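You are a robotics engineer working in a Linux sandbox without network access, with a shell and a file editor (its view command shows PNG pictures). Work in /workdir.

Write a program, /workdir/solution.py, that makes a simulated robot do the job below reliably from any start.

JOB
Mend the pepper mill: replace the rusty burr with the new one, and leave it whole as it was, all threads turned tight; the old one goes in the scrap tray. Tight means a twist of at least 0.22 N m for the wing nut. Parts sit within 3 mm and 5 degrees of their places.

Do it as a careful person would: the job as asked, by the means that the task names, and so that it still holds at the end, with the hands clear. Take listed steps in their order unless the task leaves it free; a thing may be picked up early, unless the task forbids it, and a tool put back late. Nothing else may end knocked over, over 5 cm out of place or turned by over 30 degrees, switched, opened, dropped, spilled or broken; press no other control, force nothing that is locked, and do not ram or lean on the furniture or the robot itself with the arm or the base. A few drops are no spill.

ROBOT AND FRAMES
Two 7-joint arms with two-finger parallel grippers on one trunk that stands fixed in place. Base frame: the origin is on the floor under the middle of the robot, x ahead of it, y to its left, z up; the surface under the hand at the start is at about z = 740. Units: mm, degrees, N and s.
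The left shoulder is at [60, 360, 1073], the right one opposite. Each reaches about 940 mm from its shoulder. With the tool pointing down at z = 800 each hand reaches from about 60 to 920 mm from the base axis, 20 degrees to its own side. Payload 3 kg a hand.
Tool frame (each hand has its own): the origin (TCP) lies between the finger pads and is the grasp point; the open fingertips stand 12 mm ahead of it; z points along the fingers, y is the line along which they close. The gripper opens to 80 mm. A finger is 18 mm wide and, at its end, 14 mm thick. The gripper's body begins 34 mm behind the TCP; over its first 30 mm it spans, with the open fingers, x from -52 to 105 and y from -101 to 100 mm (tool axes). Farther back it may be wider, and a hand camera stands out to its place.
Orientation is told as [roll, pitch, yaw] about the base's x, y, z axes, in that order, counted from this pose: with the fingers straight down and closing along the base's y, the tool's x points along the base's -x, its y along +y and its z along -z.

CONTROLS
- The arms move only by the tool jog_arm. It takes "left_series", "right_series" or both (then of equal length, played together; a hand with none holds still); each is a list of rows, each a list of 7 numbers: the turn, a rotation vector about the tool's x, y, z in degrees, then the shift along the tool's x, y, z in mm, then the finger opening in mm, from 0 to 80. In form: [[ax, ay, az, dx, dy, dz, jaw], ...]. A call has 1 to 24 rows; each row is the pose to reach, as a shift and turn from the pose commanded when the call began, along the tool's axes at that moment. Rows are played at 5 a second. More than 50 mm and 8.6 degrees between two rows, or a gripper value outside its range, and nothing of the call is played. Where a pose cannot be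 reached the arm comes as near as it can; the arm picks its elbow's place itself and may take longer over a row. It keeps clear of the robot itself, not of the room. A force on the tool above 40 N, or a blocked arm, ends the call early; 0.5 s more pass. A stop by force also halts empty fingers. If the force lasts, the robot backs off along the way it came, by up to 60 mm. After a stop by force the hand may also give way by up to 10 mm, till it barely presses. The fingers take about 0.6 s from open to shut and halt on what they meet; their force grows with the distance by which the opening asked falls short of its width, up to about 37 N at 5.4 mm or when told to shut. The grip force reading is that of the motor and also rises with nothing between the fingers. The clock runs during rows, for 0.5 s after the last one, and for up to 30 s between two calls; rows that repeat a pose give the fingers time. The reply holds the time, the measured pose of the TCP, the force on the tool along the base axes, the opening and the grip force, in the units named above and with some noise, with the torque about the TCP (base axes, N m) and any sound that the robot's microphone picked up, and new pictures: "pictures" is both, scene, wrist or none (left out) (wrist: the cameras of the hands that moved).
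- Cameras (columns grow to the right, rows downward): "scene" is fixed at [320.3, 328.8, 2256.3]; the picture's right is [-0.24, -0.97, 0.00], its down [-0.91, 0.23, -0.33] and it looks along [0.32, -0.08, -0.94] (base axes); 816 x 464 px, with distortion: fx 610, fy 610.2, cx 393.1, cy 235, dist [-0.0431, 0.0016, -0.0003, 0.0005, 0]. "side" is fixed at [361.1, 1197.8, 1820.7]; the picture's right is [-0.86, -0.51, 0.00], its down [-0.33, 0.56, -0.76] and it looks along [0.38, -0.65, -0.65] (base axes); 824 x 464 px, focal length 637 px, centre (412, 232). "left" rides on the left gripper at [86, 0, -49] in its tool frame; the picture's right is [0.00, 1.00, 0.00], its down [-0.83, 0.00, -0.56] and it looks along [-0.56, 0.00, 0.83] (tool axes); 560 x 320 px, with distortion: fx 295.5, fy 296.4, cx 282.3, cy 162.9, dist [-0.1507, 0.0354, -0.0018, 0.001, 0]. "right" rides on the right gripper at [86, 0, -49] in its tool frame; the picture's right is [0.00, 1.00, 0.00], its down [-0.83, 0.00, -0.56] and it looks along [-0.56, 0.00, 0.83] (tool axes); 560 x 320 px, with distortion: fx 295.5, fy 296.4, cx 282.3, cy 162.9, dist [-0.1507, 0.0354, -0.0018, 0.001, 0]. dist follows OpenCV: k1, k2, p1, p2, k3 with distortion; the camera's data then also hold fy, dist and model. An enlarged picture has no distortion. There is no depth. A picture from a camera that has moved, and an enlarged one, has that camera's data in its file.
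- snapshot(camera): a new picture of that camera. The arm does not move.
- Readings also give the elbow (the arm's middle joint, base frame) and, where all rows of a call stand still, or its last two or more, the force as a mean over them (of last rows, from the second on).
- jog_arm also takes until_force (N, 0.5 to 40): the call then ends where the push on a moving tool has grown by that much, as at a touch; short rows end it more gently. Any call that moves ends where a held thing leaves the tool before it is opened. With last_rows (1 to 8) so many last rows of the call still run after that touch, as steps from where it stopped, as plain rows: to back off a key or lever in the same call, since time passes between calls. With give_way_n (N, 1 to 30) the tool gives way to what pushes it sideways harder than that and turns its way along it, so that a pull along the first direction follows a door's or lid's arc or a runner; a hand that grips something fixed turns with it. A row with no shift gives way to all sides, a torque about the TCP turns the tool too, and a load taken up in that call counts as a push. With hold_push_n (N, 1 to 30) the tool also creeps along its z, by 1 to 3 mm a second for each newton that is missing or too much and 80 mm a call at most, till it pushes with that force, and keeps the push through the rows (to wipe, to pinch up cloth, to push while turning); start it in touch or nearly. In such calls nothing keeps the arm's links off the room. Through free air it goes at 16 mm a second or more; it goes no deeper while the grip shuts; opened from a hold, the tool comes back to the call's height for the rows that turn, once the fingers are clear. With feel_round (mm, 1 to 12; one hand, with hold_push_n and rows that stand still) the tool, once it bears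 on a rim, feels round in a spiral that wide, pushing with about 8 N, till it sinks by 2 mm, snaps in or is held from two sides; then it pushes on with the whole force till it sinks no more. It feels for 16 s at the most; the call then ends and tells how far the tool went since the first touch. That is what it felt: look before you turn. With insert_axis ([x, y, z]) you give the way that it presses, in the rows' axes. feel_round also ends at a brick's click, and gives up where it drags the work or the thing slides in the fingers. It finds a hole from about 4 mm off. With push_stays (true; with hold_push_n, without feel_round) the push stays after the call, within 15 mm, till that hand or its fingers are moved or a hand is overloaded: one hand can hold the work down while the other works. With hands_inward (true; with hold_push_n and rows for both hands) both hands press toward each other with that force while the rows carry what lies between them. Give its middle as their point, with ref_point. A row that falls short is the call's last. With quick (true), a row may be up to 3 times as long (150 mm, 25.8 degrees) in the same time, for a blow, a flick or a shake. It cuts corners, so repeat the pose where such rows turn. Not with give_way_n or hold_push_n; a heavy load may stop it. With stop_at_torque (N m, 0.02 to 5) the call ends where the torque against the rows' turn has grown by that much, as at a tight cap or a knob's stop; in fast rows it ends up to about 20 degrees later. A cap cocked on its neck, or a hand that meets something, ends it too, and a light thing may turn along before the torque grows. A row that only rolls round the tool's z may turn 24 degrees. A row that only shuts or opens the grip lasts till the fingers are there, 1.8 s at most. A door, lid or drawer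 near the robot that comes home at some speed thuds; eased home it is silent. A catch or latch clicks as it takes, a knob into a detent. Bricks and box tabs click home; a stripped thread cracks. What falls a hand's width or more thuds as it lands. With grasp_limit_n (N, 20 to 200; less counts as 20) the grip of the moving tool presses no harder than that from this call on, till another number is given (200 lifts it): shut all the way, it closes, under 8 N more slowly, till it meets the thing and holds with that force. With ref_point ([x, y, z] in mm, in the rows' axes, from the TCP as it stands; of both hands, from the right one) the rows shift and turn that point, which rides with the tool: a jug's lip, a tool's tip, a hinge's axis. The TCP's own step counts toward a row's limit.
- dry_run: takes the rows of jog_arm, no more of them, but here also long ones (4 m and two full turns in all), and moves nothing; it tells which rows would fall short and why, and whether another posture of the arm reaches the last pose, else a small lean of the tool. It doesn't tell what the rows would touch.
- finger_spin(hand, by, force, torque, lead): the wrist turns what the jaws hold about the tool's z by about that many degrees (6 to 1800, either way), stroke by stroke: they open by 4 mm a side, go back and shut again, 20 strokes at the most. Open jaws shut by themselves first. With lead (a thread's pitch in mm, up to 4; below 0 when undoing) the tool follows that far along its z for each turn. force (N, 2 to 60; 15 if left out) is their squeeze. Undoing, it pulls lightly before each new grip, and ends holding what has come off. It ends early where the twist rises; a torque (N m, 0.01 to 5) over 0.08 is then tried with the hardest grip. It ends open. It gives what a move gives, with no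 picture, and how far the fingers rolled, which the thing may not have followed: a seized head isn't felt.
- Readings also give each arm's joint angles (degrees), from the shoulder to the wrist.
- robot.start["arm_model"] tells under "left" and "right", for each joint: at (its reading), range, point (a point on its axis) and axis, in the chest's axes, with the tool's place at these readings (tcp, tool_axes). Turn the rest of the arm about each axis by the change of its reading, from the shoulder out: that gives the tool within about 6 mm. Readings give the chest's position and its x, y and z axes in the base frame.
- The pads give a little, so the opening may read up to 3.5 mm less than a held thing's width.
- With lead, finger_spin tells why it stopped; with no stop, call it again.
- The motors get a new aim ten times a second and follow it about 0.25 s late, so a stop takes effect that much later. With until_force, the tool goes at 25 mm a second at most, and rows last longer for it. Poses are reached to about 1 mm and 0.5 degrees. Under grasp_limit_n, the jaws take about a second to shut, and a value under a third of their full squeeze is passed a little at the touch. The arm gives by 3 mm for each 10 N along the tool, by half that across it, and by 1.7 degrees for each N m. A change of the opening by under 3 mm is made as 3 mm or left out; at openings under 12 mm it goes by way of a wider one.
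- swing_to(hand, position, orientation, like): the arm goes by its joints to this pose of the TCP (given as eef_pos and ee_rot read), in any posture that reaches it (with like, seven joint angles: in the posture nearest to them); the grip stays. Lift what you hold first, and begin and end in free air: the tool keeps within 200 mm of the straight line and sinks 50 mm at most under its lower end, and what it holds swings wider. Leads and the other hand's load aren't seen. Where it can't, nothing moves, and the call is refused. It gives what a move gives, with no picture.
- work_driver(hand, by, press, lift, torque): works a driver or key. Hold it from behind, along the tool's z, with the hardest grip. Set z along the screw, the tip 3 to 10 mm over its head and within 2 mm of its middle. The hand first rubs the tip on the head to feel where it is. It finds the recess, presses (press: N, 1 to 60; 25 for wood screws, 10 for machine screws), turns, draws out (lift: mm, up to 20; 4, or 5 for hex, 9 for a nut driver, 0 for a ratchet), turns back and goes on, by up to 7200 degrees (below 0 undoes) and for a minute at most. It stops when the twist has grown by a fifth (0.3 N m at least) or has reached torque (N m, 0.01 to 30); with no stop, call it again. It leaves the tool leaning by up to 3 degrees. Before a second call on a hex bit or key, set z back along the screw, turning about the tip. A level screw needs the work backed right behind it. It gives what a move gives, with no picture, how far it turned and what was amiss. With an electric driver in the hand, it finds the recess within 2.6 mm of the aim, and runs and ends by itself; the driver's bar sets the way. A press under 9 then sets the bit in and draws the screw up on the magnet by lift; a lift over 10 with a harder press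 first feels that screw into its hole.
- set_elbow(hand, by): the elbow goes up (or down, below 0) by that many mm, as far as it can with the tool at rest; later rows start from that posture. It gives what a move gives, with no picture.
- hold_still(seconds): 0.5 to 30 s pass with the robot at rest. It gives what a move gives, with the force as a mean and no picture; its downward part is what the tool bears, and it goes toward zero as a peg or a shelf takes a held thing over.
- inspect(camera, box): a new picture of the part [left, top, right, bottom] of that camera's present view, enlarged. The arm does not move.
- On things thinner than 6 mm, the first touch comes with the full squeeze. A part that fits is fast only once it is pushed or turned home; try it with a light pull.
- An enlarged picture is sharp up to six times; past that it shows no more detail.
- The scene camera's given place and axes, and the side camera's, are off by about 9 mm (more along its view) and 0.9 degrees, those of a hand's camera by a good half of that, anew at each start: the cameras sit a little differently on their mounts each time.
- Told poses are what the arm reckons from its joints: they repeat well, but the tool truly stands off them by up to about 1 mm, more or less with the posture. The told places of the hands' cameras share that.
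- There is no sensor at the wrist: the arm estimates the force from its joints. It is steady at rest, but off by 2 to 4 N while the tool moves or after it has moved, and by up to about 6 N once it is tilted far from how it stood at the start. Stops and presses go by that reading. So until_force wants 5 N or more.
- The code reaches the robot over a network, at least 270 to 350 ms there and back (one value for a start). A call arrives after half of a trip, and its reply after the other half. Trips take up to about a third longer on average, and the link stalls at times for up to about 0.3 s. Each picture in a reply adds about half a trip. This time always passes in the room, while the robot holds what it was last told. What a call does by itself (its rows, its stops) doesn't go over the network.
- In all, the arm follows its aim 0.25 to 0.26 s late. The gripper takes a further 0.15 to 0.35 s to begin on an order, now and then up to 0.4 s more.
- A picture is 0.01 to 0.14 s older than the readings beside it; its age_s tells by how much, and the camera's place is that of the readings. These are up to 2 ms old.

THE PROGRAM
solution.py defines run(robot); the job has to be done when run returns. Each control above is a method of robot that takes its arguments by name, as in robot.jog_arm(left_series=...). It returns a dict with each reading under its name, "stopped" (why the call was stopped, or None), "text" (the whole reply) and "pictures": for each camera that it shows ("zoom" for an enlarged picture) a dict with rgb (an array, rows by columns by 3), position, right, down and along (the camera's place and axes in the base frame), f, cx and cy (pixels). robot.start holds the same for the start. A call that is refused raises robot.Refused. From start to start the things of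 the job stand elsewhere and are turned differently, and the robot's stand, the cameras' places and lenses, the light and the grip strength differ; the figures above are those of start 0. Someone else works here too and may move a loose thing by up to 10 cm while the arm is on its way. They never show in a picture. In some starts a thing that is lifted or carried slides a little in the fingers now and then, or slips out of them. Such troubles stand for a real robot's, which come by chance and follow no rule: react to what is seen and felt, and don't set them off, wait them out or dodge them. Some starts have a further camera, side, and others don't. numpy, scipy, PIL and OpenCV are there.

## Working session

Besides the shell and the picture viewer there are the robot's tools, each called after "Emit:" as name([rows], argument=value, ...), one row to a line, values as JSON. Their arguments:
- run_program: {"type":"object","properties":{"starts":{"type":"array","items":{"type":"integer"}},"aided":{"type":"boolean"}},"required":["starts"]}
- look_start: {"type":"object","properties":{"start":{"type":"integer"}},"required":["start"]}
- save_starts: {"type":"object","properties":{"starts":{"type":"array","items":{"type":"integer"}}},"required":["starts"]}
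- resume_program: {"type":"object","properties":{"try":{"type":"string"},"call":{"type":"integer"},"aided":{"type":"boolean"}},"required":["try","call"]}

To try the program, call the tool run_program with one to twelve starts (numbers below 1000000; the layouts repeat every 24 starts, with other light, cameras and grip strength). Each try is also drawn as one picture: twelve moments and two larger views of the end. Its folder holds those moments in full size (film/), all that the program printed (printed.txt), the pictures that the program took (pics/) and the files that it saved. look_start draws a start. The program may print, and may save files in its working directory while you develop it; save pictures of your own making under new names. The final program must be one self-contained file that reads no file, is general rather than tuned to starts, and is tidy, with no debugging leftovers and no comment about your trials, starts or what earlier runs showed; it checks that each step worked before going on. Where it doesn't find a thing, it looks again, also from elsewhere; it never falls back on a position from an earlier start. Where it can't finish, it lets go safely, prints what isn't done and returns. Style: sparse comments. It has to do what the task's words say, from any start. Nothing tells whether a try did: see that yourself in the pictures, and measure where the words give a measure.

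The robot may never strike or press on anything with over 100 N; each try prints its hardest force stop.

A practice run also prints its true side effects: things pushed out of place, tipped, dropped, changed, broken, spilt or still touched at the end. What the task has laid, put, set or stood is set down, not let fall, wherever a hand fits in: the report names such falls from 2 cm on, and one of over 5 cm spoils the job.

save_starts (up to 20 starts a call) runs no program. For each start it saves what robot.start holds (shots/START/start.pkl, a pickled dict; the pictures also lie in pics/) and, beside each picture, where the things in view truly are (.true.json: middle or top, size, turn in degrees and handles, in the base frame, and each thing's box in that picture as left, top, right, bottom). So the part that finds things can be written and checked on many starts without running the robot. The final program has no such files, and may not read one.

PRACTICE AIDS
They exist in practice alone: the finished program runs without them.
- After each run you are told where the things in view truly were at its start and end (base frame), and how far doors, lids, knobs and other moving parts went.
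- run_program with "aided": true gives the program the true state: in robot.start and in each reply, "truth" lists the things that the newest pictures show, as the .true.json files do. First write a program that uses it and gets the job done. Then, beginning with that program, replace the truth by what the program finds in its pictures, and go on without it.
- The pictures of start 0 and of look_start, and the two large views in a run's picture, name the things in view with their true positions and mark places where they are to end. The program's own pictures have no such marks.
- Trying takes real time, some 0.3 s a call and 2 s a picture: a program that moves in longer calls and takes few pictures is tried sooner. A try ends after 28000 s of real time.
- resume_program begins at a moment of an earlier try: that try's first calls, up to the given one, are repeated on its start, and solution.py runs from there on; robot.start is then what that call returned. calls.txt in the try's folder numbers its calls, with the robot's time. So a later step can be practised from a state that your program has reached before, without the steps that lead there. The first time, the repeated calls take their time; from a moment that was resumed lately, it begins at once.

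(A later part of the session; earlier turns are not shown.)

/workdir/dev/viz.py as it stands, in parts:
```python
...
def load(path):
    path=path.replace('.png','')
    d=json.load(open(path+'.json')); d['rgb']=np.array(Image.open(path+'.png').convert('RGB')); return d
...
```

View /tmp/c.png

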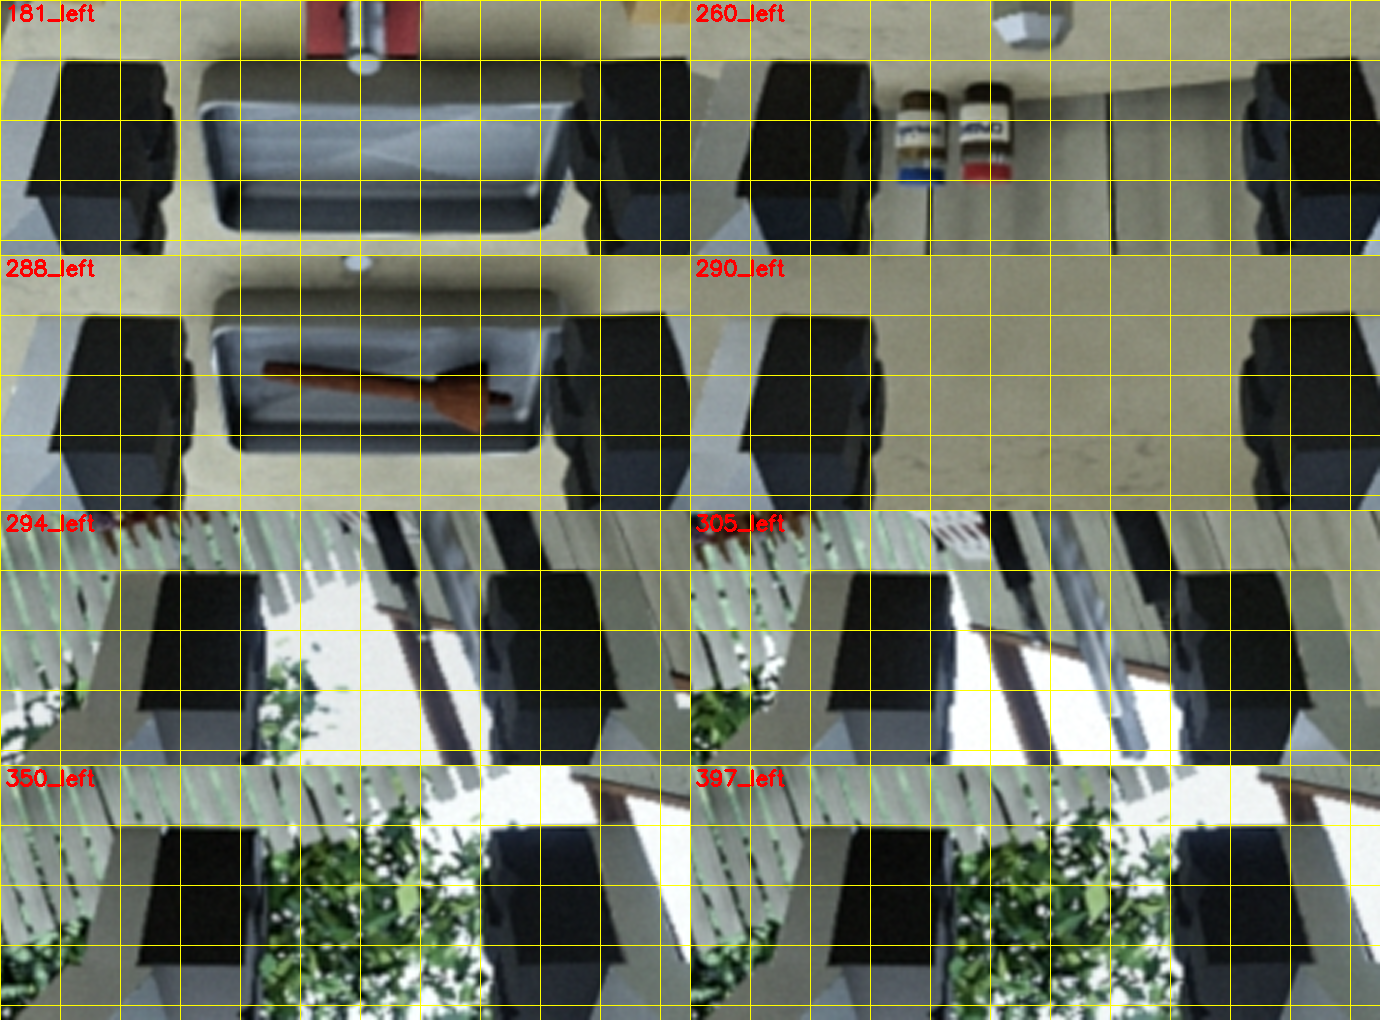

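```bash
cd /workdir && cat dev/viz.py | head -60; cat dev/devlog.py | head -120
```

```text
import json,numpy as np,cv2
from PIL import Image
def load(path):
    path=path.replace('.png','')
    d=json.load(open(path+'.json')); d['rgb']=np.array(Image.open(path+'.png').convert('RGB')); return d
def draw(S,view,items,k=2,others=()):
    im=cv2.resize(view.rgb.astype(np.uint8),None,fx=k,fy=k,interpolation=cv2.INTER_CUBIC)
    for solids,pose in items:
        pts,n,c=S.outline(view,solids,pose,others)
        if not len(pts): continue
        px=view.project(S.apply(pose,pts)); off,f=S.edges(view,px,n,c,3.0)
        for p,o,ff in zip(px,off,f):
            q=((p+0.5)*k-0.5)*16
            cv2.circle(im,(int(q[0]),int(q[1])),14,(0,255,255) if ff and abs(o)<1.5 else (255,0,255),-1,cv2.LINE_AA,4)
    return im
def sheet(ims,out,cols=2):
    h=max(i.shape[0] for i in ims); w=max(i.shape[1] for i in ims)
    W=np.zeros((h*((len(ims)+cols-1)//cols),w*cols,3),np.uint8)
    for j,i in enumerate(ims): W[(j//cols)*h:(j//cols)*h+i.shape[0],(j%cols)*w:(j%cols)*w+i.shape[1]]=i
    Image.fromarray(W).save(out)
_S=[]
def lib():
    if not _S: _S.append(_lib())
    return _S[0]
def _lib():
    import types,glob
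    S=types.ModuleType('S')
    src=''.join(open(f).read() for f in sorted(glob.glob('/workdir/dev/%s/*.py'%__import__('os').environ.get('SRC','src'))))
    open('/tmp/S_all.py','w').write(src)
    exec(compile(src,'/tmp/S_all.py','exec'),S.__dict__); return S


# ---------------------------------------------------------------- DEV ONLY
import pickle, json, os, traceback
np.set_printoptions(precision=1, suppress=True, linewidth=220)
LOG = {"n": 0, "t": 0.0, "file": None, "truth": {}}


def _fmt(x):
    if isinstance(x, np.ndarray) and x.shape == (4, 4):
        flipped = x[2, 2] < 0
        r = Rotation.from_matrix(x[:3, :3] @ (DOWN if flipped else np.eye(3))).as_euler("xyz", degrees=True)
        return "%s[%.1f %.1f %.1f | %.1f %.1f %.1f]" % ("T" if flipped else "", *x[:3, 3], *r)
    if isinstance(x, (float, np.floating)):
        return "%.2f" % x
    return str(x)


def note(tag, *values):
    if LOG["file"] is None:
        LOG["file"] = open("log.txt", "w")
    LOG["file"].write("%4d %6.1f %s %s\n" % (LOG["n"], LOG["t"], tag, " ".join(_fmt(v) for v in values)))
    LOG["file"].flush()
    with open("notes.pkl", "ab") as f:
        pickle.dump((LOG["n"], tag, [str(v) if isinstance(v, Exception) else v for v in values]), f)


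class Logged:
    def __init__(self, robot):
        self._r = robot
        self.start, self.Refused = robot.start, robot.Refused

    def __getattr__(self, name):
        def call(**kw):
            out = getattr(self._r, name)(**kw)
            LOG["n"] += 1
            LOG["t"] = out.get("time_s", LOG["t"])
            with open("trace.txt", "a") as f:
                side = "right" if "right_series" in kw or kw.get("camera") == "right" or kw.get("hand") == "right" else "left"
                f.write("%d %.1f %s %s %s %s F%s T%s gap %s %s J%s\n" % (LOG["n"], LOG["t"], name, side[0], out.get(side + "_eef_pos"), out.get(side + "_ee_rot"),
                        out.get(side + "_contact_force"), out.get(side + "_wrist_torque"), out.get(side + "_finger_gap"), (out.get("stopped") or "")[:110], [round(a) for a in out.get(side + "_joint angles", [])]))
            s = out.get("stopped")
            if s and "as was asked" not in s and "amount asked" not in s:
                note("STOP", s)
            for l in out.get("text", "").splitlines():
                if l.startswith("heard"):
                    note("SOUND", l[:100])
            if out.get("pictures"):
                open("picorder.txt", "a").write("%d\n" % LOG["n"] * len(out["pictures"]))
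                for t in out.get("truth", []):
                    key = t["name"]
                    if "top" in t or key == "leaflet":
                        continue
                    line = (tuple(t.get("centre", t.get("top"))), t.get("yaw"), t.get("tilt"), tuple(t.get("foot_top_z", ())))
                    if line not in LOG["truth"].setdefault(key, []):
                        LOG["truth"][key] = LOG["truth"][key][-(2 if key in ("wing nut", "spindle block") else 0) or len(LOG["truth"][key]):] + [line]
                        note("      truth", key, *line)
            return out
        return call


def checkpoint(job, index, name):
    note("=====", index, name)
    state = {k: v for k, v in vars(job).items() if k in ("mill", "tray", "block", "spare_block", "strokes", "table")}
    parts = [{k: v for k, v in vars(p).items() if k in ("home", "pose", "hold", "lost", "done")} for p in job.parts]
    arms = [{k: v for k, v in vars(a).items() if k in ("fix", "tint", "jaw", "holding", "easy_joints", "shoulder")} for a in (job.left, job.right)]
    pickle.dump((index, LOG["n"], state, parts, arms), open("state%02d%s.pkl" % (index, "_%d" % LOG["n"] if os.path.exists("state%02d.pkl" % index) else ""), "wb"))


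def resume(job):
    if RESUME is None:
        return 0
    index, LOG["n"], state, parts, arms = pickle.loads(bytes.fromhex(RESUME))
    vars(job).update(state)
    for p, d in zip(job.parts, parts):
        vars(p).update(d)
    for a, d in zip((job.left, job.right), arms):
        vars(a).update(d)
    return index


def peek(job, arm):
    if "truth" not in job.robot.start:
        return [0.0]
    reply = job.robot.snapshot(camera="left")
    return [t["yaw"] for t in reply.get("truth", []) if t["name"] == "wing nut" and apart(t["centre"], arm.at) < 10]
```

```bash
cd /workdir && cat > /tmp/cmp.py <<'EOF'
import sys, cv2, numpy as np, json
P='runs/059_start2010/pics/'
pairs=[('204_left','397_left'),('017_left','340_left'),('014_left','342_left')]
rows=[]
for a,b in pairs:
    for n in (a,b): print(n, json.load(open(P+n+'.json'))['position'], json.load(open(P+n+'.json'))['along'])
    A,B=[cv2.imread(P+n+'.png') for n in (a,b)]
    g=[cv2.cvtColor(x,cv2.COLOR_BGR2GRAY) for x in (A,B)]
    rows.append(np.hstack([A,B,np.dstack([g[0],g[0],g[1]])]))
cv2.imwrite('/tmp/c.png',np.vstack(rows))
EOF
python /tmp/cmp.py
```

```text
204_left [754.9, 240.1, 887.7] [0.0708, -0.9821, -0.1744]
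397_left [752.7, 239.3, 891.3] [0.0803, -0.9804, -0.1796]
017_left [792.8, 228.8, 1039.4] [0.0043, -0.5603, -0.8283]
340_left [798.1, 223.8, 1039.3] [0.0063, -0.5623, -0.827]
014_left [688.8, 124.2, 1038.5] [0.5626, 0.005, -0.8266]
342_left [695.1, 120.2, 1038.0] [0.5594, 0.0029, -0.829]
```

View /tmp/c.png

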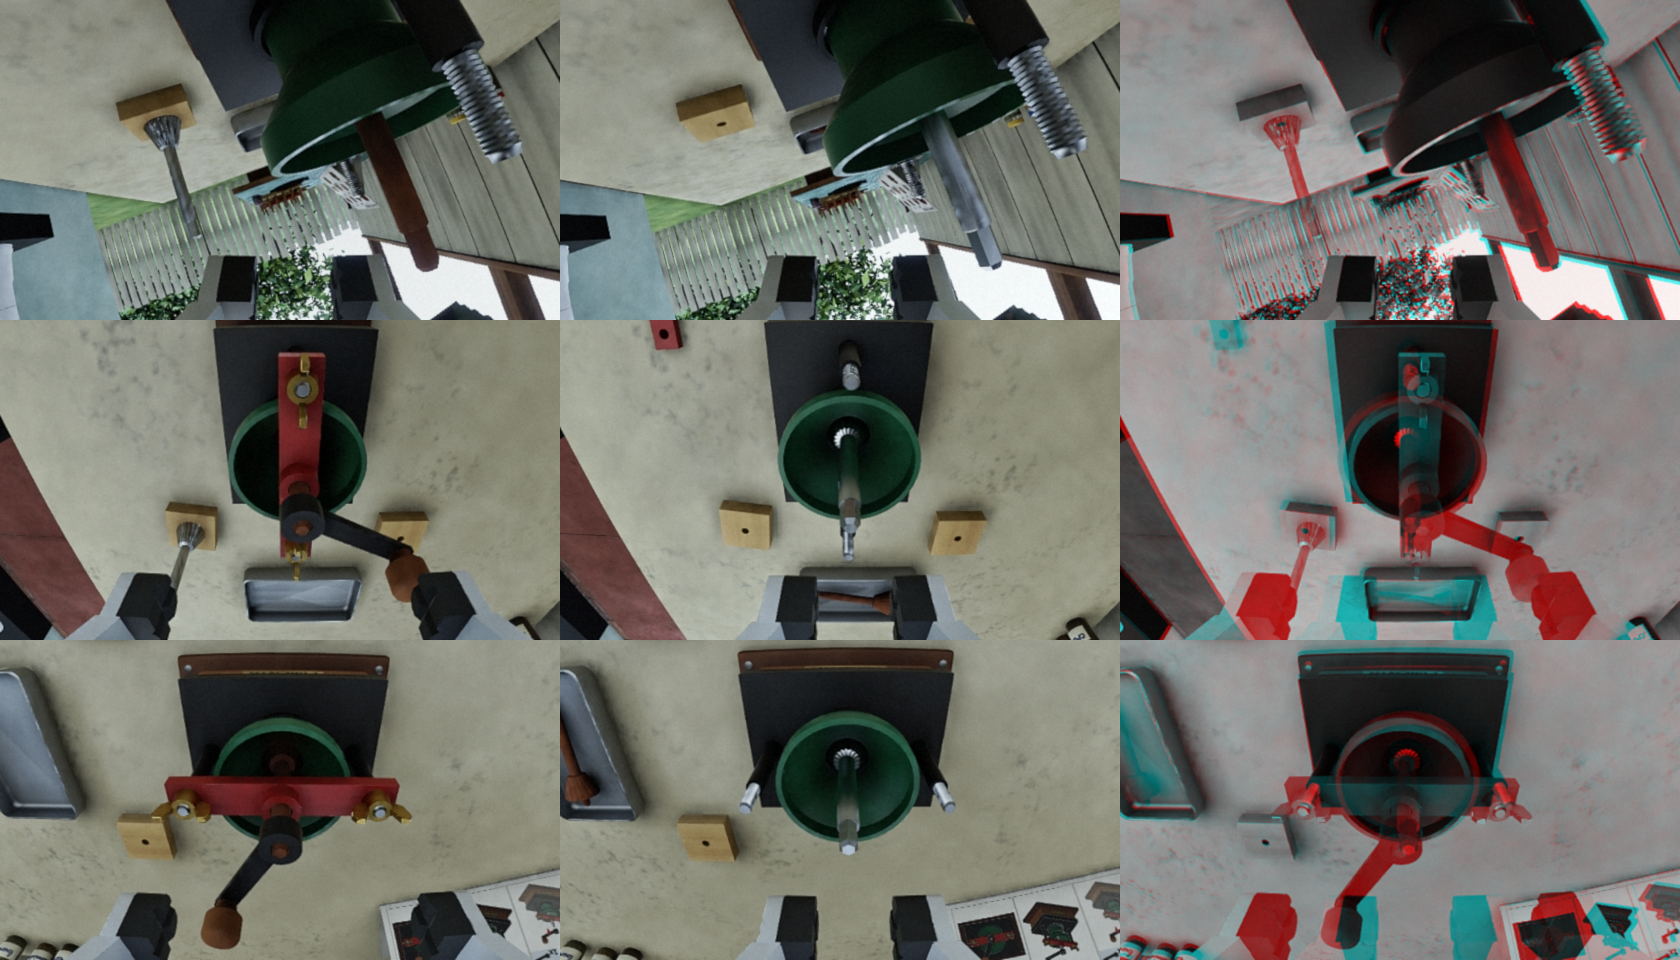

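```bash
cd /workdir && for n in 11 13 144 165 243 245 292 294 301; do sed -n "${n}p" runs/059_start2010/trace.txt | cut -c1-200; done; echo; cut -c1-200 runs/059_start2009/log.txt | grep -v "truth\|undo\|^ *[0-9]* *[0-9.]* do \|TW" | awk '$1>378' | head -70
```

```text
11 26.3 jog_arm l [775.1, 125.1, 989.2] [0.0, 0.0, 0.5] F[-0.8, -1.0, -2.4] T[0.05, -0.28, -0.04] gap 80.0  J[14, 43, 6, 67, -4, 70, 21]
13 30.9 jog_arm l [793.6, 143.3, 989.9] [0.2, 0.1, -89.8] F[-0.9, -1.0, 0.0] T[0.2, -0.24, -0.06] gap 80.0  J[5, 48, 19, 61, -15, 74, -67]
144 384.9 jog_arm l [798.6, 119.9, 955.6] [-0.2, -0.1, -89.6] F[-1.6, -0.9, 0.6] T[0.2, -0.13, 0.02] gap 44.1  J[-11, 68, 65, 54, -57, 84, -53]
165 428.7 jog_arm l [746.9, 144.8, 912.1] [27.4, -41.7, -108.6] F[-0.2, 0.3, 0.0] T[0.07, -0.12, -0.27] gap 23.8  J[-50, 83, 76, 101, -56, 32, -67]
243 603.0 jog_arm l [799.6, 138.2, 990.3] [-0.2, -0.1, -89.9] F[-0.5, -1.0, -0.5] T[0.08, -0.27, 0.01] gap 39.7  J[-141, -57, 134, 54, 38, 81, -86]
245 607.7 jog_arm l [781.6, 119.9, 988.3] [0.2, -0.1, -0.1] F[-1.2, 0.4, -0.6] T[-0.05, -0.34, -0.12] gap 39.7  J[-131, -59, 123, 61, 46, 81, 1]
292 704.8 jog_arm l [799.4, 137.7, 990.1] [0.2, 0.0, -89.7] F[-0.6, -0.8, -0.5] T[0.01, -0.14, -0.04] gap 23.8  J[-133, -67, 112, 54, 58, 87, -92]
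294 709.5 jog_arm l [781.3, 120.4, 988.6] [0.2, 0.2, -0.1] F[0.3, -2.0, 0.1] T[0.22, -0.17, -0.06] gap 23.8  J[-127, -69, 105, 59, 64, 89, -3]
301 730.5 jog_arm l [746.9, 144.8, 916.2] [26.8, -41.6, -107.8] F[-1.8, -1.1, 0.0] T[0.24, -0.22, -0.16] gap 23.8  J[-127, -49, 126, 99, 100, 68, -142]

 426  948.3 seated wing nut [800.3 60.6 883.0 | 0.2 -1.4 83.1] 0.67 [-0.2 -0.3 1.4 | 0.2 -1.4 5.1]
 426  948.3 ===== 12 screw on the second wing nut
 426  948.3 grip wing nut [640.0 470.9 739.6 | 0.0 0.0 21.1] 30.00
 428  954.2 sighted wing nut [643.0 471.5 739.6 | 0.0 0.0 23.4] 0.92 [640.0 470.9 739.6 | 0.0 0.0 21.1]
 431  960.6 STOP stopped in row 1 (left hand): the force on the tool passed its limit at 40 N (the readings are from after the stop); the commanded pose is now the measured one
 431  960.6 missed wing nut 23.80 T[642.5 471.5 753.1 | -0.2 -0.2 23.6] T[643.0 471.5 752.9 | 0.0 0.0 23.4]
 443  988.7 examine wing nut [642.0 471.3 741.1 | 0.3 0.0 24.1] 0.80 0.97 [641.6 471.3 745.2] 0.30 741.08
 443  988.7 grip wing nut [642.0 471.3 739.6 | 0.0 0.0 -155.9] 30.00
 446 1000.1 sighted wing nut [640.8 470.9 739.6 | 0.0 0.0 -156.3] 0.94 [642.0 471.3 739.6 | 0.0 0.0 -155.9]
 452 1010.1 STOP stopped in row 1 (left hand): the force on the tool passed its limit at 40 N (the readings are from after the stop); the commanded pose is now the measured one
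 452 1010.1 missed wing nut 40.20 T[641.4 470.2 753.5 | 0.0 -0.1 -156.5] T[640.8 470.9 752.9 | 0.0 0.0 -156.3]
 465 1042.9 examine wing nut [642.3 470.9 741.0 | -0.4 0.6 -156.1] 0.81 0.96 [641.9 470.9 745.2] 0.76 740.85
 465 1042.9 grip wing nut [642.3 470.9 739.6 | 0.0 0.0 23.9] -0.50
 468 1054.0 sighted wing nut [643.3 471.6 739.6 | 0.0 0.0 24.3] 1.00 [642.3 470.9 739.6 | 0.0 0.0 23.9]
 474 1064.1 STOP stopped in row 1 (left hand): the force on the tool passed its limit at 40 N (the readings are from after the stop); the commanded pose is now the measured one
 474 1064.1 missed wing nut 30.80 T[642.7 471.7 753.5 | -0.3 0.4 24.1] T[643.3 471.6 752.9 | 0.0 0.0 24.3]
 486 1091.7 examine wing nut [641.9 471.6 740.9 | 0.2 -0.5 24.1] 0.80 0.98 [642.1 472.3 745.2] 0.50 740.79
 486 1091.7 grip wing nut [641.9 471.6 739.6 | 0.0 0.0 24.1] -0.50
 489 1103.3 sighted wing nut [643.0 472.3 739.6 | 0.0 0.0 23.5] 0.98 [641.9 471.6 739.6 | 0.0 0.0 24.1]
 495 1113.6 clasp wing nut 16.40 T[643.5 473.0 753.2 | -0.1 -0.2 23.7] T[643.0 472.3 752.9 | 0.0 0.0 23.5]
 496 1115.2 mount wing nut [800.1 180.8 881.6 | 0.0 0.0 86.4] 0
 496 1115.2 way wing nut [644. 473. 823.] [779. 220. 943.] [790. 200. 943.] [800. 181. 943.]
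 499 1121.8 hold wing nut T[0.5 0.1 13.3 | 0.1 -0.5 -0.0] 0.85 [0.5 -0.1 -13.3 | -0.0 -0.8 -180.0] [0.2 -0.2 -13.3 | 0.1 -0.2 180.0]
 505 1130.8 insert wing nut 8.36 [0. 0. 0.] 0
 730 1410.8 seated wing nut [800.6 180.6 884.1 | 0.2 -0.2 87.0] 0.80 [-0.2 -0.5 2.5 | 0.2 -0.2 0.6]
 730 1410.8 ===== 13 put on the crank
 730 1410.8 grip crank [667.1 552.8 739.6 | 0.0 0.0 28.2] 30.00
 733 1419.3 sighted crank [667.5 553.0 739.6 | 0.0 0.0 28.3] 0.87 [667.1 552.8 739.6 | 0.0 0.0 28.2]
 738 1428.3 STOP stopped in row 1 (left hand): the force on the tool passed its limit at 40 N (the readings are from after the stop); the commanded pose is now the measured one
 738 1428.3 clasp crank 23.80 T[667.9 553.1 753.4 | 0.0 -0.2 -151.6] T[667.5 553.0 753.1 | 0.0 0.0 -151.7]
 739 1429.8 mount crank [800.1 120.8 910.6 | 0.0 0.0 -29.9] 11.32
 739 1429.8 way crank [668. 553. 824.] [765. 236. 943.] [791. 150. 958.] [800. 121. 958.]
 742 1437.2 hold crank T[0.4 -0.0 12.5 | -0.7 -0.6 180.0] 0.88 [0.5 0.1 -12.5 | 0.8 -0.9 0.0] [0.4 -0.3 -13.4 | 0.1 -0.3 0.0]
 748 1446.0 hold crank T[0.5 -0.1 12.3 | -0.9 -0.5 180.0] 0.80 [0.3 -0.1 -12.3 | 0.4 0.2 0.0] [0.7 -0.2 -13.0 | 0.2 -0.3 0.1]
 748 1446.0 insert crank 19.07 [0. 0. 0.] 0
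 753 1453.6 insert crank 18.57 [0. 0. 0.] 10
 759 1462.1 insert crank 18.37 [0. 0. 0.] 20
 767 1474.4 hold crank T[0.7 -0.0 12.3 | -0.6 -0.3 -179.9] 0.74 [0.6 -0.1 -12.3 | -0.1 0.2 -0.1] [0.5 -0.2 -12.3 | 0.3 0.0 -0.5]
 767 1474.4 insert crank 3.65 [0. 0. 0.] 30
 772 1481.4 insert crank 7.85 [0. 0. 0.] 10
 778 1490.3 insert crank 3.55 [0. 0. 0.] 20
 784 1498.7 insert crank 3.75 [0. 0. 0.] 30
 791 1509.1 insert crank 3.55 [0. 0. 0.] 40
 796 1515.6 insert crank 7.45 [0. 0. 0.] 50
 802 1524.7 insert crank 3.45 [1.2 0.6 0. ] 5
 802 1524.7 crank off by 4.94
 804 1526.7 hold crank T[0.4 -0.3 11.9 | -1.0 -0.4 179.9] 0.79 [0.3 0.2 -11.9 | 0.6 0.0 0.1] [0.5 -0.1 -12.3 | 0.3 0.1 -0.1]
 804 1526.7 crank off by 0.21
 814 1544.9 seated crank [800.4 120.0 914.4 | -0.2 2.7 -27.0] 0.90 [0.6 -0.6 3.9 | -0.2 2.7 2.9]
 819 1560.0 seated crank [800.4 120.0 914.6 | -0.2 2.8 -26.9] 0.91 [0.6 -0.6 4.0 | -0.2 2.8 2.9]
 819 1560.0 grip crank [800.4 120.0 914.6 | -0.2 2.8 -26.9] 13.55
 821 1564.0 sighted crank [800.4 119.9 914.8 | -0.4 3.0 -27.2] 0.93 [800.4 120.0 914.6 | -0.2 2.8 -26.9]
 827 1574.4 clasp crank 23.80 T[800.6 119.2 927.9 | 0.0 -3.0 152.5] T[801.1 119.7 928.2 | 0.4 -3.0 152.8]
 828 1576.0 mount crank [800.1 120.8 910.6 | 0.0 0.0 -29.9] 11.32
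 830 1578.0 hold crank T[0.3 -0.1 13.4 | 0.5 -0.5 179.3] 0.85 [0.3 0.1 -13.4 | -0.6 -0.6 0.7] [0.1 0.3 -13.1 | -0.1 -0.2 0.0]
 835 1587.3 hold crank T[0.0 -0.2 13.1 | 0.6 -0.4 179.3] 0.82 [-0.1 0.4 -13.1 | -0.0 0.1 0.7] [0.4 0.5 -13.4 | 0.2 -0.0 0.4]
 835 1587.3 insert crank 3.87 [0. 0. 0.] 0
 839 1593.6 insert crank 3.67 [0. 0. 0.] 10
 845 1602.1 insert crank 3.97 [0. 0. 0.] 20
 850 1609.5 insert crank 3.97 [0. 0. 0.] 30
 856 1618.0 insert crank 3.97 [0. 0. 0.] 40
 862 1626.6 insert crank 3.87 [0. 0. 0.] 50
 868 1636.1 insert crank 3.87 [1.2 0.6 0. ] 5
 875 1646.1 insert crank 3.97 [0.1 1.3 0. ] 15
 882 1656.4 insert crank 3.97 [-1.1  0.7  0. ] 25
 888 1664.3 insert crank 6.87 [-1.2 -0.6  0. ] 35
 894 1672.7 insert crank 3.97 [-0.1 -1.3  0. ] 45
 901 1682.2 insert crank 3.87 [ 1.1 -0.7  0. ] 55
 907 1692.1 insert crank 3.87 [0. 0. 0.] 0
 913 1700.6 insert crank 3.87 [1.2 0.6 0. ] 10
```

```bash
cd /workdir && cat > dev/drift.py <<'EOF'
# how the seen height / touch heights develop along a run
import sys,glob,pickle,numpy as np
def notes(p):
    out=[]
    with open(p,'rb') as f:
        while True:
            try: out.append(pickle.load(f))
            except EOFError: return out
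for run in sys.argv[1:]:
  for d in sorted(glob.glob('runs/%s_start*'%run)):
    try: N=notes(d+'/notes.pkl')
    except Exception: continue
    s=''
    for n,tag,v in N:
        if tag=='mill': s+='mill z%.1f '%(v[0][2,3]-740)
        if tag.startswith('set down'): s+='d%.1f '%v[0]
        if tag=='gauge': s+='g%.1f '%v[0]
        if tag.startswith('seated') and v[1]>0.35: s+='%s(%.1f %.1f %.1f) '%(tag[7],*(v[2][:3,3]))
    print(d[5:],s[:230])
EOF
python dev/drift.py 059 057 056 054 053 051
```

```text
059_start2009 mill z-0.4 d0.7 d1.2 d1.4 d3.0 d0.9 g2.6 n(0.2 0.0 0.1) h(-0.0 -0.1 2.9) b(-0.2 0.6 2.4) w(-0.2 -0.3 1.4) w(-0.2 -0.5 2.5) c(0.6 -0.6 3.9) c(0.6 -0.6 4.0) d3.2 c(0.8 -0.6 4.1) c(0.9 -0.6 4.0) c(0.9 -0.5 4.1) c(1.2 -0.8 4.1) d5.6 c
059_start2010 mill z-0.7 d0.9 d0.4 d0.3 d1.9 d0.1 g2.7 n(0.2 -0.3 0.5) h(0.4 0.1 3.4) h(0.2 0.1 3.5) h(0.6 0.1 3.1) h(0.3 -0.1 3.5) h(0.2 0.1 3.6) h(0.1 0.1 3.7) h(0.3 0.3 3.5) h(0.1 0.2 3.7) h(0.5 0.1 3.4) h(0.3 0.1 3.5) h(0.4 0.1 3.7) h(0.4 0
057_start10 mill z0.1 d1.6 d-0.4 d-0.3 d1.0 d0.5 g-1.8 n(0.0 0.3 -2.2) h(-0.2 -0.2 0.3) b(0.7 0.2 -0.2) w(0.0 0.1 -1.1) w(0.2 0.1 -0.4) c(-0.4 0.3 1.2) 
057_start13 mill z0.5 d0.0 d0.1 d-0.2 d0.5 d1.3 g0.2 n(-0.2 -0.3 -1.8) h(0.2 -0.3 0.1) b(0.6 0.2 -0.2) w(-0.0 0.1 -1.2) w(0.1 0.3 0.2) c(-0.5 0.4 1.2) 
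057_start15 mill z1.4 d0.1 d0.1 d0.7 d0.3 d-0.2 g21.1 n(0.0 0.3 -2.8) h(0.1 0.1 -0.2) b(-0.1 -0.6 -0.8) w(-0.1 0.1 -2.2) w(-0.0 0.1 -0.9) c(-0.3 -0.2 0.5) 
057_start19 mill z0.4 d-0.1 d0.1 d0.3 d0.3 d0.3 g0.6 n(0.5 -0.2 -0.9) h(0.1 0.1 0.7) b(0.5 0.2 0.6) w(-0.1 -0.1 -0.4) w(0.0 -0.1 0.4) c(0.2 -0.4 1.9) 
057_start2 mill z0.3 d0.9 d-0.4 d-0.8 d0.9 d0.3 g17.5 n(-0.1 0.0 -3.4) h(0.3 -0.2 -0.2) b(0.5 -0.3 -0.8) w(0.1 -0.1 -1.8) w(0.3 -0.0 -1.0) c(0.3 -0.1 0.6) 
057_start22 mill z-0.5 d2.9 d-0.2 d1.1 d3.0 g2.0 n(0.2 0.7 -3.9) h(-2.0 -0.1 -1.5) d-0.5 b(-1.2 0.3 -1.7) w(0.4 -0.1 -2.4) w(0.7 0.2 -2.7) c(-0.6 1.2 -0.5) 
057_start5 mill z-0.2 d-0.1 d-0.7 d1.1 d1.2 g18.6 n(0.2 -0.2 -1.6) h(-0.1 -0.0 0.6) b(0.5 -0.2 0.3) w(0.1 0.0 -0.8) w(0.3 -0.3 -0.2) d1.2 c(-0.1 0.1 1.8) 
057_start7 mill z0.9 d0.4 d-0.3 d-1.5 d1.0 d0.0 g16.0 n(-0.4 -0.0 -1.8) h(-0.3 0.4 0.2) b(-0.3 -0.6 0.1) w(0.1 0.0 -1.1) w(0.1 0.1 0.0) c(-0.2 -0.4 1.7) 
056_start10 mill z0.0 d1.7 d0.4 d0.7 d0.5 n(0.1 0.3 -2.1) h(-0.0 0.3 0.3) b(0.1 0.6 -0.0) w(0.1 -0.0 -1.1) w(0.2 -0.0 -0.1) c(-0.1 0.0 1.6) 
056_start11 mill z0.2 d-0.4 d0.1 d1.3 d-0.2 d-2.9 n(0.3 0.1 -2.9) h(-0.8 0.1 -0.2) b(0.2 0.2 -0.6) w(0.1 0.1 -1.8) w(0.2 0.2 -0.8) c(-0.1 0.2 0.8) 
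056_start13 mill z1.0 d0.3 d0.2 d-0.0 d0.1 d15.4 d16.9 d18.3 d22.8 n(0.2 -0.0 -2.2) h(0.2 -0.2 0.3) b(-0.2 0.5 0.4) w(-0.0 -0.0 -1.1) w(0.0 0.2 0.4) c(-0.0 -0.0 1.6) 
056_start15 mill z1.4 d-0.2 d0.8 d0.5 d-0.1 d-3.0 d20.3 d21.2 d22.7 d-0.6 n(0.0 -0.0 -2.5) h(0.4 -0.0 -0.5) b(-0.1 -0.0 -1.0) w(-0.0 0.0 -2.1) w(-0.1 0.2 -0.7) d1.1 c(-0.2 0.0 0.7) 
056_start16 mill z0.7 d0.2 d0.7 d0.2 d1.5 d0.8 d-1.7 d-0.6 n(0.2 0.2 -2.1) h(0.1 -0.1 0.6) b(0.1 -0.6 0.4) w(-0.0 0.1 -0.5) w(0.0 -0.1 0.3) c(0.2 -0.6 1.5) 
056_start17 mill z2.2 d0.2 d0.4 n(0.1 -0.1 -3.4) d7.5 d0.8 d-1.1 d-1.2 d0.1 h(0.1 -0.3 0.2) b(0.6 -0.4 -0.2) w(0.0 -0.1 -1.0) d-0.9 w(0.2 -0.0 -0.4) c(0.3 -0.1 0.8) 
056_start2 mill z0.3 d-7.6 d1.2 d0.1 d-0.3 d1.2 d0.1 d-0.1 d-0.0 
056_start3 mill z1.0 d0.9 d0.7 d0.5 d0.2 n(0.2 0.1 -3.1) d-1.1 d0.5 h(0.1 0.1 0.3) b(0.1 0.3 0.3) w(0.1 -0.1 -1.2) w(0.1 0.1 0.4) c(-0.1 -0.4 1.4) 
056_start5 mill z-0.1 d-1.0 d0.4 d0.7 d2.2 d-0.0 d1.5 n(0.2 0.1 -1.8) h(0.0 -0.4 0.7) b(-0.1 0.5 0.2) w(0.2 0.0 -0.2) w(0.1 -0.0 0.3) c(0.1 0.0 2.0) 
056_start9 mill z0.8 d0.5 d-0.3 d-0.1 d1.3 d0.5 d-1.7 d0.7 n(0.2 0.1 -2.3) h(0.2 -0.2 0.4) b(-0.6 0.1 0.0) w(-0.1 0.1 -0.7) w(0.0 -0.2 0.2) c(0.3 -0.2 1.8) 
054_start2 mill z0.4 d0.5 d-1.4 d-0.7 d1.0 d-0.1 n(0.3 -0.1 -2.7) h(0.3 0.2 -0.1) b(0.3 -0.2 -0.5) w(0.0 0.0 -1.9) w(0.2 0.0 -1.0) c(-0.1 0.4 0.8) 
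054_start22 mill z-0.8 d0.5 d0.0 d0.8 d2.8 n(-0.2 0.5 -3.7) h(-1.7 0.0 -1.3) b(-1.5 0.6 -2.1) w(0.5 -0.0 -3.4) w(0.7 -0.0 -2.2) d-0.1 c(-1.1 1.2 -0.3) 
054_start4 mill z0.3 d1.8 d0.7 d-0.0 d0.5 d1.4 n(0.7 0.2 -2.2) h(0.1 0.2 0.1) b(0.2 0.6 -0.5) w(-0.0 0.1 -1.3) w(0.1 0.1 -0.4) c(-0.0 -0.3 1.3) 
054_start49 mill z0.7 d0.6 d-0.3 d-0.2 d1.3 d0.5 n(-0.0 -0.0 -2.9) d0.1 h(0.3 -0.1 0.4) b(0.2 -0.5 -0.5) d-0.0 w(-0.1 -0.1 -0.9) w(0.2 -0.2 -0.1) c(-0.1 0.1 1.2) 
054_start50 mill z1.0 d0.7 d0.5 d0.2 d1.3 d0.7 n(0.1 0.0 -2.7) h(0.5 0.2 -0.1) b(0.5 0.2 -0.4) w(0.1 -0.0 -1.2) w(0.2 -0.1 -0.7) c(-0.1 -0.1 1.3) 
054_start54 mill z0.2 d-0.6 d-0.3 d1.2 d0.6 n(-0.4 -0.4 -1.0) h(0.4 -0.2 1.4) b(0.1 -0.3 1.1) w(-0.3 -0.2 0.3) w(-0.3 -0.0 1.0) c(0.6 -0.7 2.8) 
054_start56 mill z1.7 d-0.6 d-0.4 d-0.8 d-0.6 d-0.3 n(0.1 0.1 -3.2) h(-0.2 -0.3 -0.8) b(0.4 -0.1 -1.2) w(-0.1 0.1 -2.6) w(-0.1 0.3 -0.6) c(0.4 -0.8 0.0) 
054_start60 mill z1.1 d-0.1 d0.3 d0.2 d0.4 d-0.5 n(0.4 -0.0 -2.6) h(0.1 0.1 0.4) b(0.0 0.2 -0.5) w(0.0 0.0 -1.3) w(-0.0 0.1 -0.3) c(-0.2 -0.3 1.4) 
054_start63 mill z1.1 d1.3 d-0.8 d1.7 n(0.0 -0.0 -2.7) d-0.5 h(-0.3 -0.1 -0.8) b(0.2 0.1 -1.5) w(0.2 0.3 -2.0) d-1.4 w(0.2 0.3 -1.2) c(-0.4 -0.2 0.7) 
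054_start65 mill z0.8 d0.7 d0.4 d0.7 d2.0 n(0.2 -0.2 -1.9) h(0.4 -0.0 0.3) b(0.4 0.5 -0.0) w(-0.1 0.0 -1.1) w(0.1 -0.0 -0.2) c(-0.0 -0.0 1.6) 
054_start66 mill z0.2 d2.5 d-0.0 d0.4 d0.2 d1.5 n(-0.2 -0.1 -4.2) h(-0.5 0.2 -1.5) b(0.0 -0.0 -2.2) w(0.2 -0.0 -3.9) w(0.5 0.1 -2.3) d-0.0 c(-0.6 0.4 -0.8) 
054_start7 mill z1.2 d-0.3 d-0.2 d0.9 d2.8 
053_start1 mill z0.5 d0.1 d0.0 d0.4 d0.8 d0.7 n(0.1 -0.1 -2.5) h(0.6 -0.1 -0.0) b(0.3 -0.1 -0.7) w(0.1 0.0 -1.3) w(0.2 0.0 -0.5) c(0.3 -0.1 1.1) 
053_start12 mill z0.7 d0.1 d-0.2 d0.0 d0.6 d0.9 n(0.3 0.1 -2.4) h(-0.7 0.4 0.6) b(0.0 -0.0 0.6) w(-0.0 -0.1 -1.7) w(0.0 0.0 0.4) c(0.2 0.2 1.9) 
053_start14 mill z1.5 d1.1 d-1.2 d-0.7 d0.9 d-0.3 n(0.1 -0.0 -3.4) h(-0.1 -1.0 -0.7) b(0.7 -0.1 -1.4) w(-0.2 0.1 -2.1) w(-0.1 0.5 -1.6) c(0.2 -0.8 0.2) 
053_start16 mill z0.4 d0.1 d0.5 d-0.0 d0.8 d0.5 n(-0.2 -0.3 -2.1) h(0.1 -0.6 0.5) b(0.2 -0.1 0.2) w(-0.1 -0.1 -0.8) w(-0.1 -0.0 0.1) c(-0.0 -0.6 1.4) 
053_start19 mill z0.5 d0.7 d-0.0 d0.5 d0.7 d0.6 n(0.7 -0.0 -1.5) h(0.5 -0.4 0.6) b(0.2 0.2 -0.1) w(-0.1 -0.0 -0.9) w(-0.1 -0.0 0.3) c(0.3 -0.6 1.8) 
053_start20 mill z1.6 d-0.2 d-0.7 d-0.9 d0.3 d-0.7 n(0.1 -0.0 -4.0) h(0.3 -0.2 -1.8) b(0.6 0.1 -2.1) w(0.0 0.1 -3.5) w(0.2 0.4 -1.8) c(-0.3 -0.1 -0.5) c(-0.2 -0.1 -0.5) c(-0.5 0.4 -0.6) 
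053_start22 mill z-0.6 d2.2 d-0.1 d0.3 d1.1 d3.6 n(0.1 0.4 -4.2) h(-2.1 -0.3 -1.3) b(-1.4 0.0 -2.3) w(0.4 -0.1 -2.9) w(1.0 0.3 -1.9) d6.9 c(-0.5 1.2 -1.0) c(-0.6 1.2 -0.8) c(-0.6 1.0 -0.6) 
053_start23 mill z0.7 d0.6 d1.0 d0.4 d1.2 d0.2 n(-0.2 -0.2 -2.7) h(-0.1 -0.1 -0.1) b(-0.9 -0.6 -0.8) w(0.0 0.0 -1.6) w(0.1 0.1 -0.5) c(-0.2 -0.2 0.8) 
053_start5 mill z-0.2 d1.0 d-0.6 d-0.9 d0.8 d1.9 n(0.3 -0.0 -2.6) h(-0.2 -0.5 0.2) b(0.7 -0.1 -0.1) w(0.1 -0.0 -0.7) w(0.3 -0.2 -0.5) c(0.0 0.4 1.4) 
053_start54 mill z0.6 d0.5 d0.1 d-0.3 d0.9 d1.0 n(-0.4 -0.2 -1.0) h(0.7 -0.1 1.2) b(0.3 -0.2 0.7) w(-0.2 0.0 0.3) w(-0.1 -0.2 1.0) d0.1 c(0.3 -0.3 2.5) 
053_start7 mill z0.2 d1.2 d-0.7 d1.0 d0.5 n(-0.0 -0.3 -2.2) h(-0.3 0.1 -0.1) b(0.3 0.4 -0.7) w(-0.0 0.0 -1.5) 
053_start9 mill z0.6 d0.4 d-0.6 d0.2 d1.4 d1.1 n(0.5 0.1 -3.0) h(0.1 -0.3 0.5) b(0.5 -0.1 0.3) w(-0.1 -0.1 -1.1) w(0.0 -0.2 -0.2) c(0.1 -0.0 1.8) 
051_start53 mill z0.7 d0.9 d-0.1 d-0.1 d0.7 d0.9 n(0.3 0.1 -2.5) h(0.4 -0.2 -0.1) b(0.7 0.2 -0.6) w(-0.0 -0.0 -1.3) w(0.2 -0.1 -1.1) c(-0.0 0.2 0.8) 
051_start54 mill z0.5 d0.4 d-0.3 d-0.2 d0.9 d1.3 n(-0.3 -0.2 -0.7) h(-0.3 0.4 1.8) b(0.0 0.5 1.5) w(-0.2 0.1 0.5) w(-0.1 -0.2 1.1) d1.4 c(0.4 -0.3 2.8) 
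051_start56 mill z1.4 d-0.1 d-0.2 d-0.8 d-0.3 d-0.4 n(0.1 -0.1 -3.1) h(0.6 0.0 -1.1) b(0.2 0.1 -1.2) w(-0.1 0.2 -2.3) w(-0.2 0.3 -1.0) c(0.2 -0.8 -0.0) 
051_start57 mill z1.2 d1.0 d-0.5 d-0.3 d0.8 d0.1 n(0.1 0.3 -2.0) h(0.0 -0.4 -1.2) b(-0.0 -0.2 -2.1) w(0.1 0.1 -2.9) w(0.3 0.1 -1.7) c(-0.4 0.1 -0.4) 
051_start58 mill z0.6 d0.5 d-0.1 d0.4 d0.6 d0.1 n(0.3 0.2 -2.1) h(-0.3 -0.3 0.7) b(0.1 0.4 -0.2) w(0.0 -0.0 -1.5) w(0.3 -0.2 -0.1) c(0.4 -0.3 1.1) 
051_start60 mill z0.6 d-0.4 d1.0 d-0.2 n(0.2 -0.1 -2.4) h(-0.0 -0.4 0.3) b(0.3 0.3 -0.2) d-0.0 w(-0.1 0.1 -1.0) w(0.1 0.1 0.1) c(-0.1 -0.4 1.3) 
051_start61 mill z0.3 d0.7 d0.7 d0.3 d0.8 d1.1 n(0.1 0.2 -2.2) h(-0.3 -0.3 0.4) b(0.2 -0.6 -0.2) w(-0.2 -0.1 -1.2) w(0.2 0.0 0.0) c(0.0 0.2 1.3) 
051_start62 mill z1.1 d0.7 d0.1 d-0.0 d0.6 d-0.4 n(0.3 -0.5 -1.4) h(0.1 -0.2 0.9) b(0.2 0.2 0.4) w(0.0 -0.0 -0.3) w(-0.1 -0.2 0.3) c(0.4 -0.1 2.0) 
051_start63 mill z0.5 d2.4 d0.3 d0.7 d1.3 n(0.5 0.0 -2.9) d0.1 h(0.0 -0.0 -0.6) b(-0.2 -0.0 -1.2) w(0.3 0.1 -2.2) w(0.2 0.3 -1.0) c(-0.4 0.4 0.6) 
051_start64 mill z0.7 d-0.1 d-0.2 d-1.4 d0.7 d0.5 n(0.3 -0.1 -2.6) h(0.3 0.6 0.5) b(0.8 0.5 0.2) w(0.1 -0.2 -0.2) w(0.1 -0.3 0.1) c(0.4 0.1 1.6) 
051_start65 mill z1.1 d0.5 d0.4 d-0.1 d1.4 d1.2 n(0.3 0.0 -2.2) h(0.1 -0.0 0.3) b(-0.7 0.3 0.0) w(-0.0 0.0 -1.1) w(-0.0 -0.1 0.3) c(0.2 -0.6 1.5) 
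051_start66 mill z0.4 d1.7 d0.1 d0.4 d1.3 n(-0.3 -0.1 -4.2) h(-0.5 -0.1 -1.6) b(-0.1 0.2 -2.1) w(0.2 -0.1 -3.6) w(0.5 0.1 -2.1) d-1.2 c(0.3 -0.2 0.7) 
```

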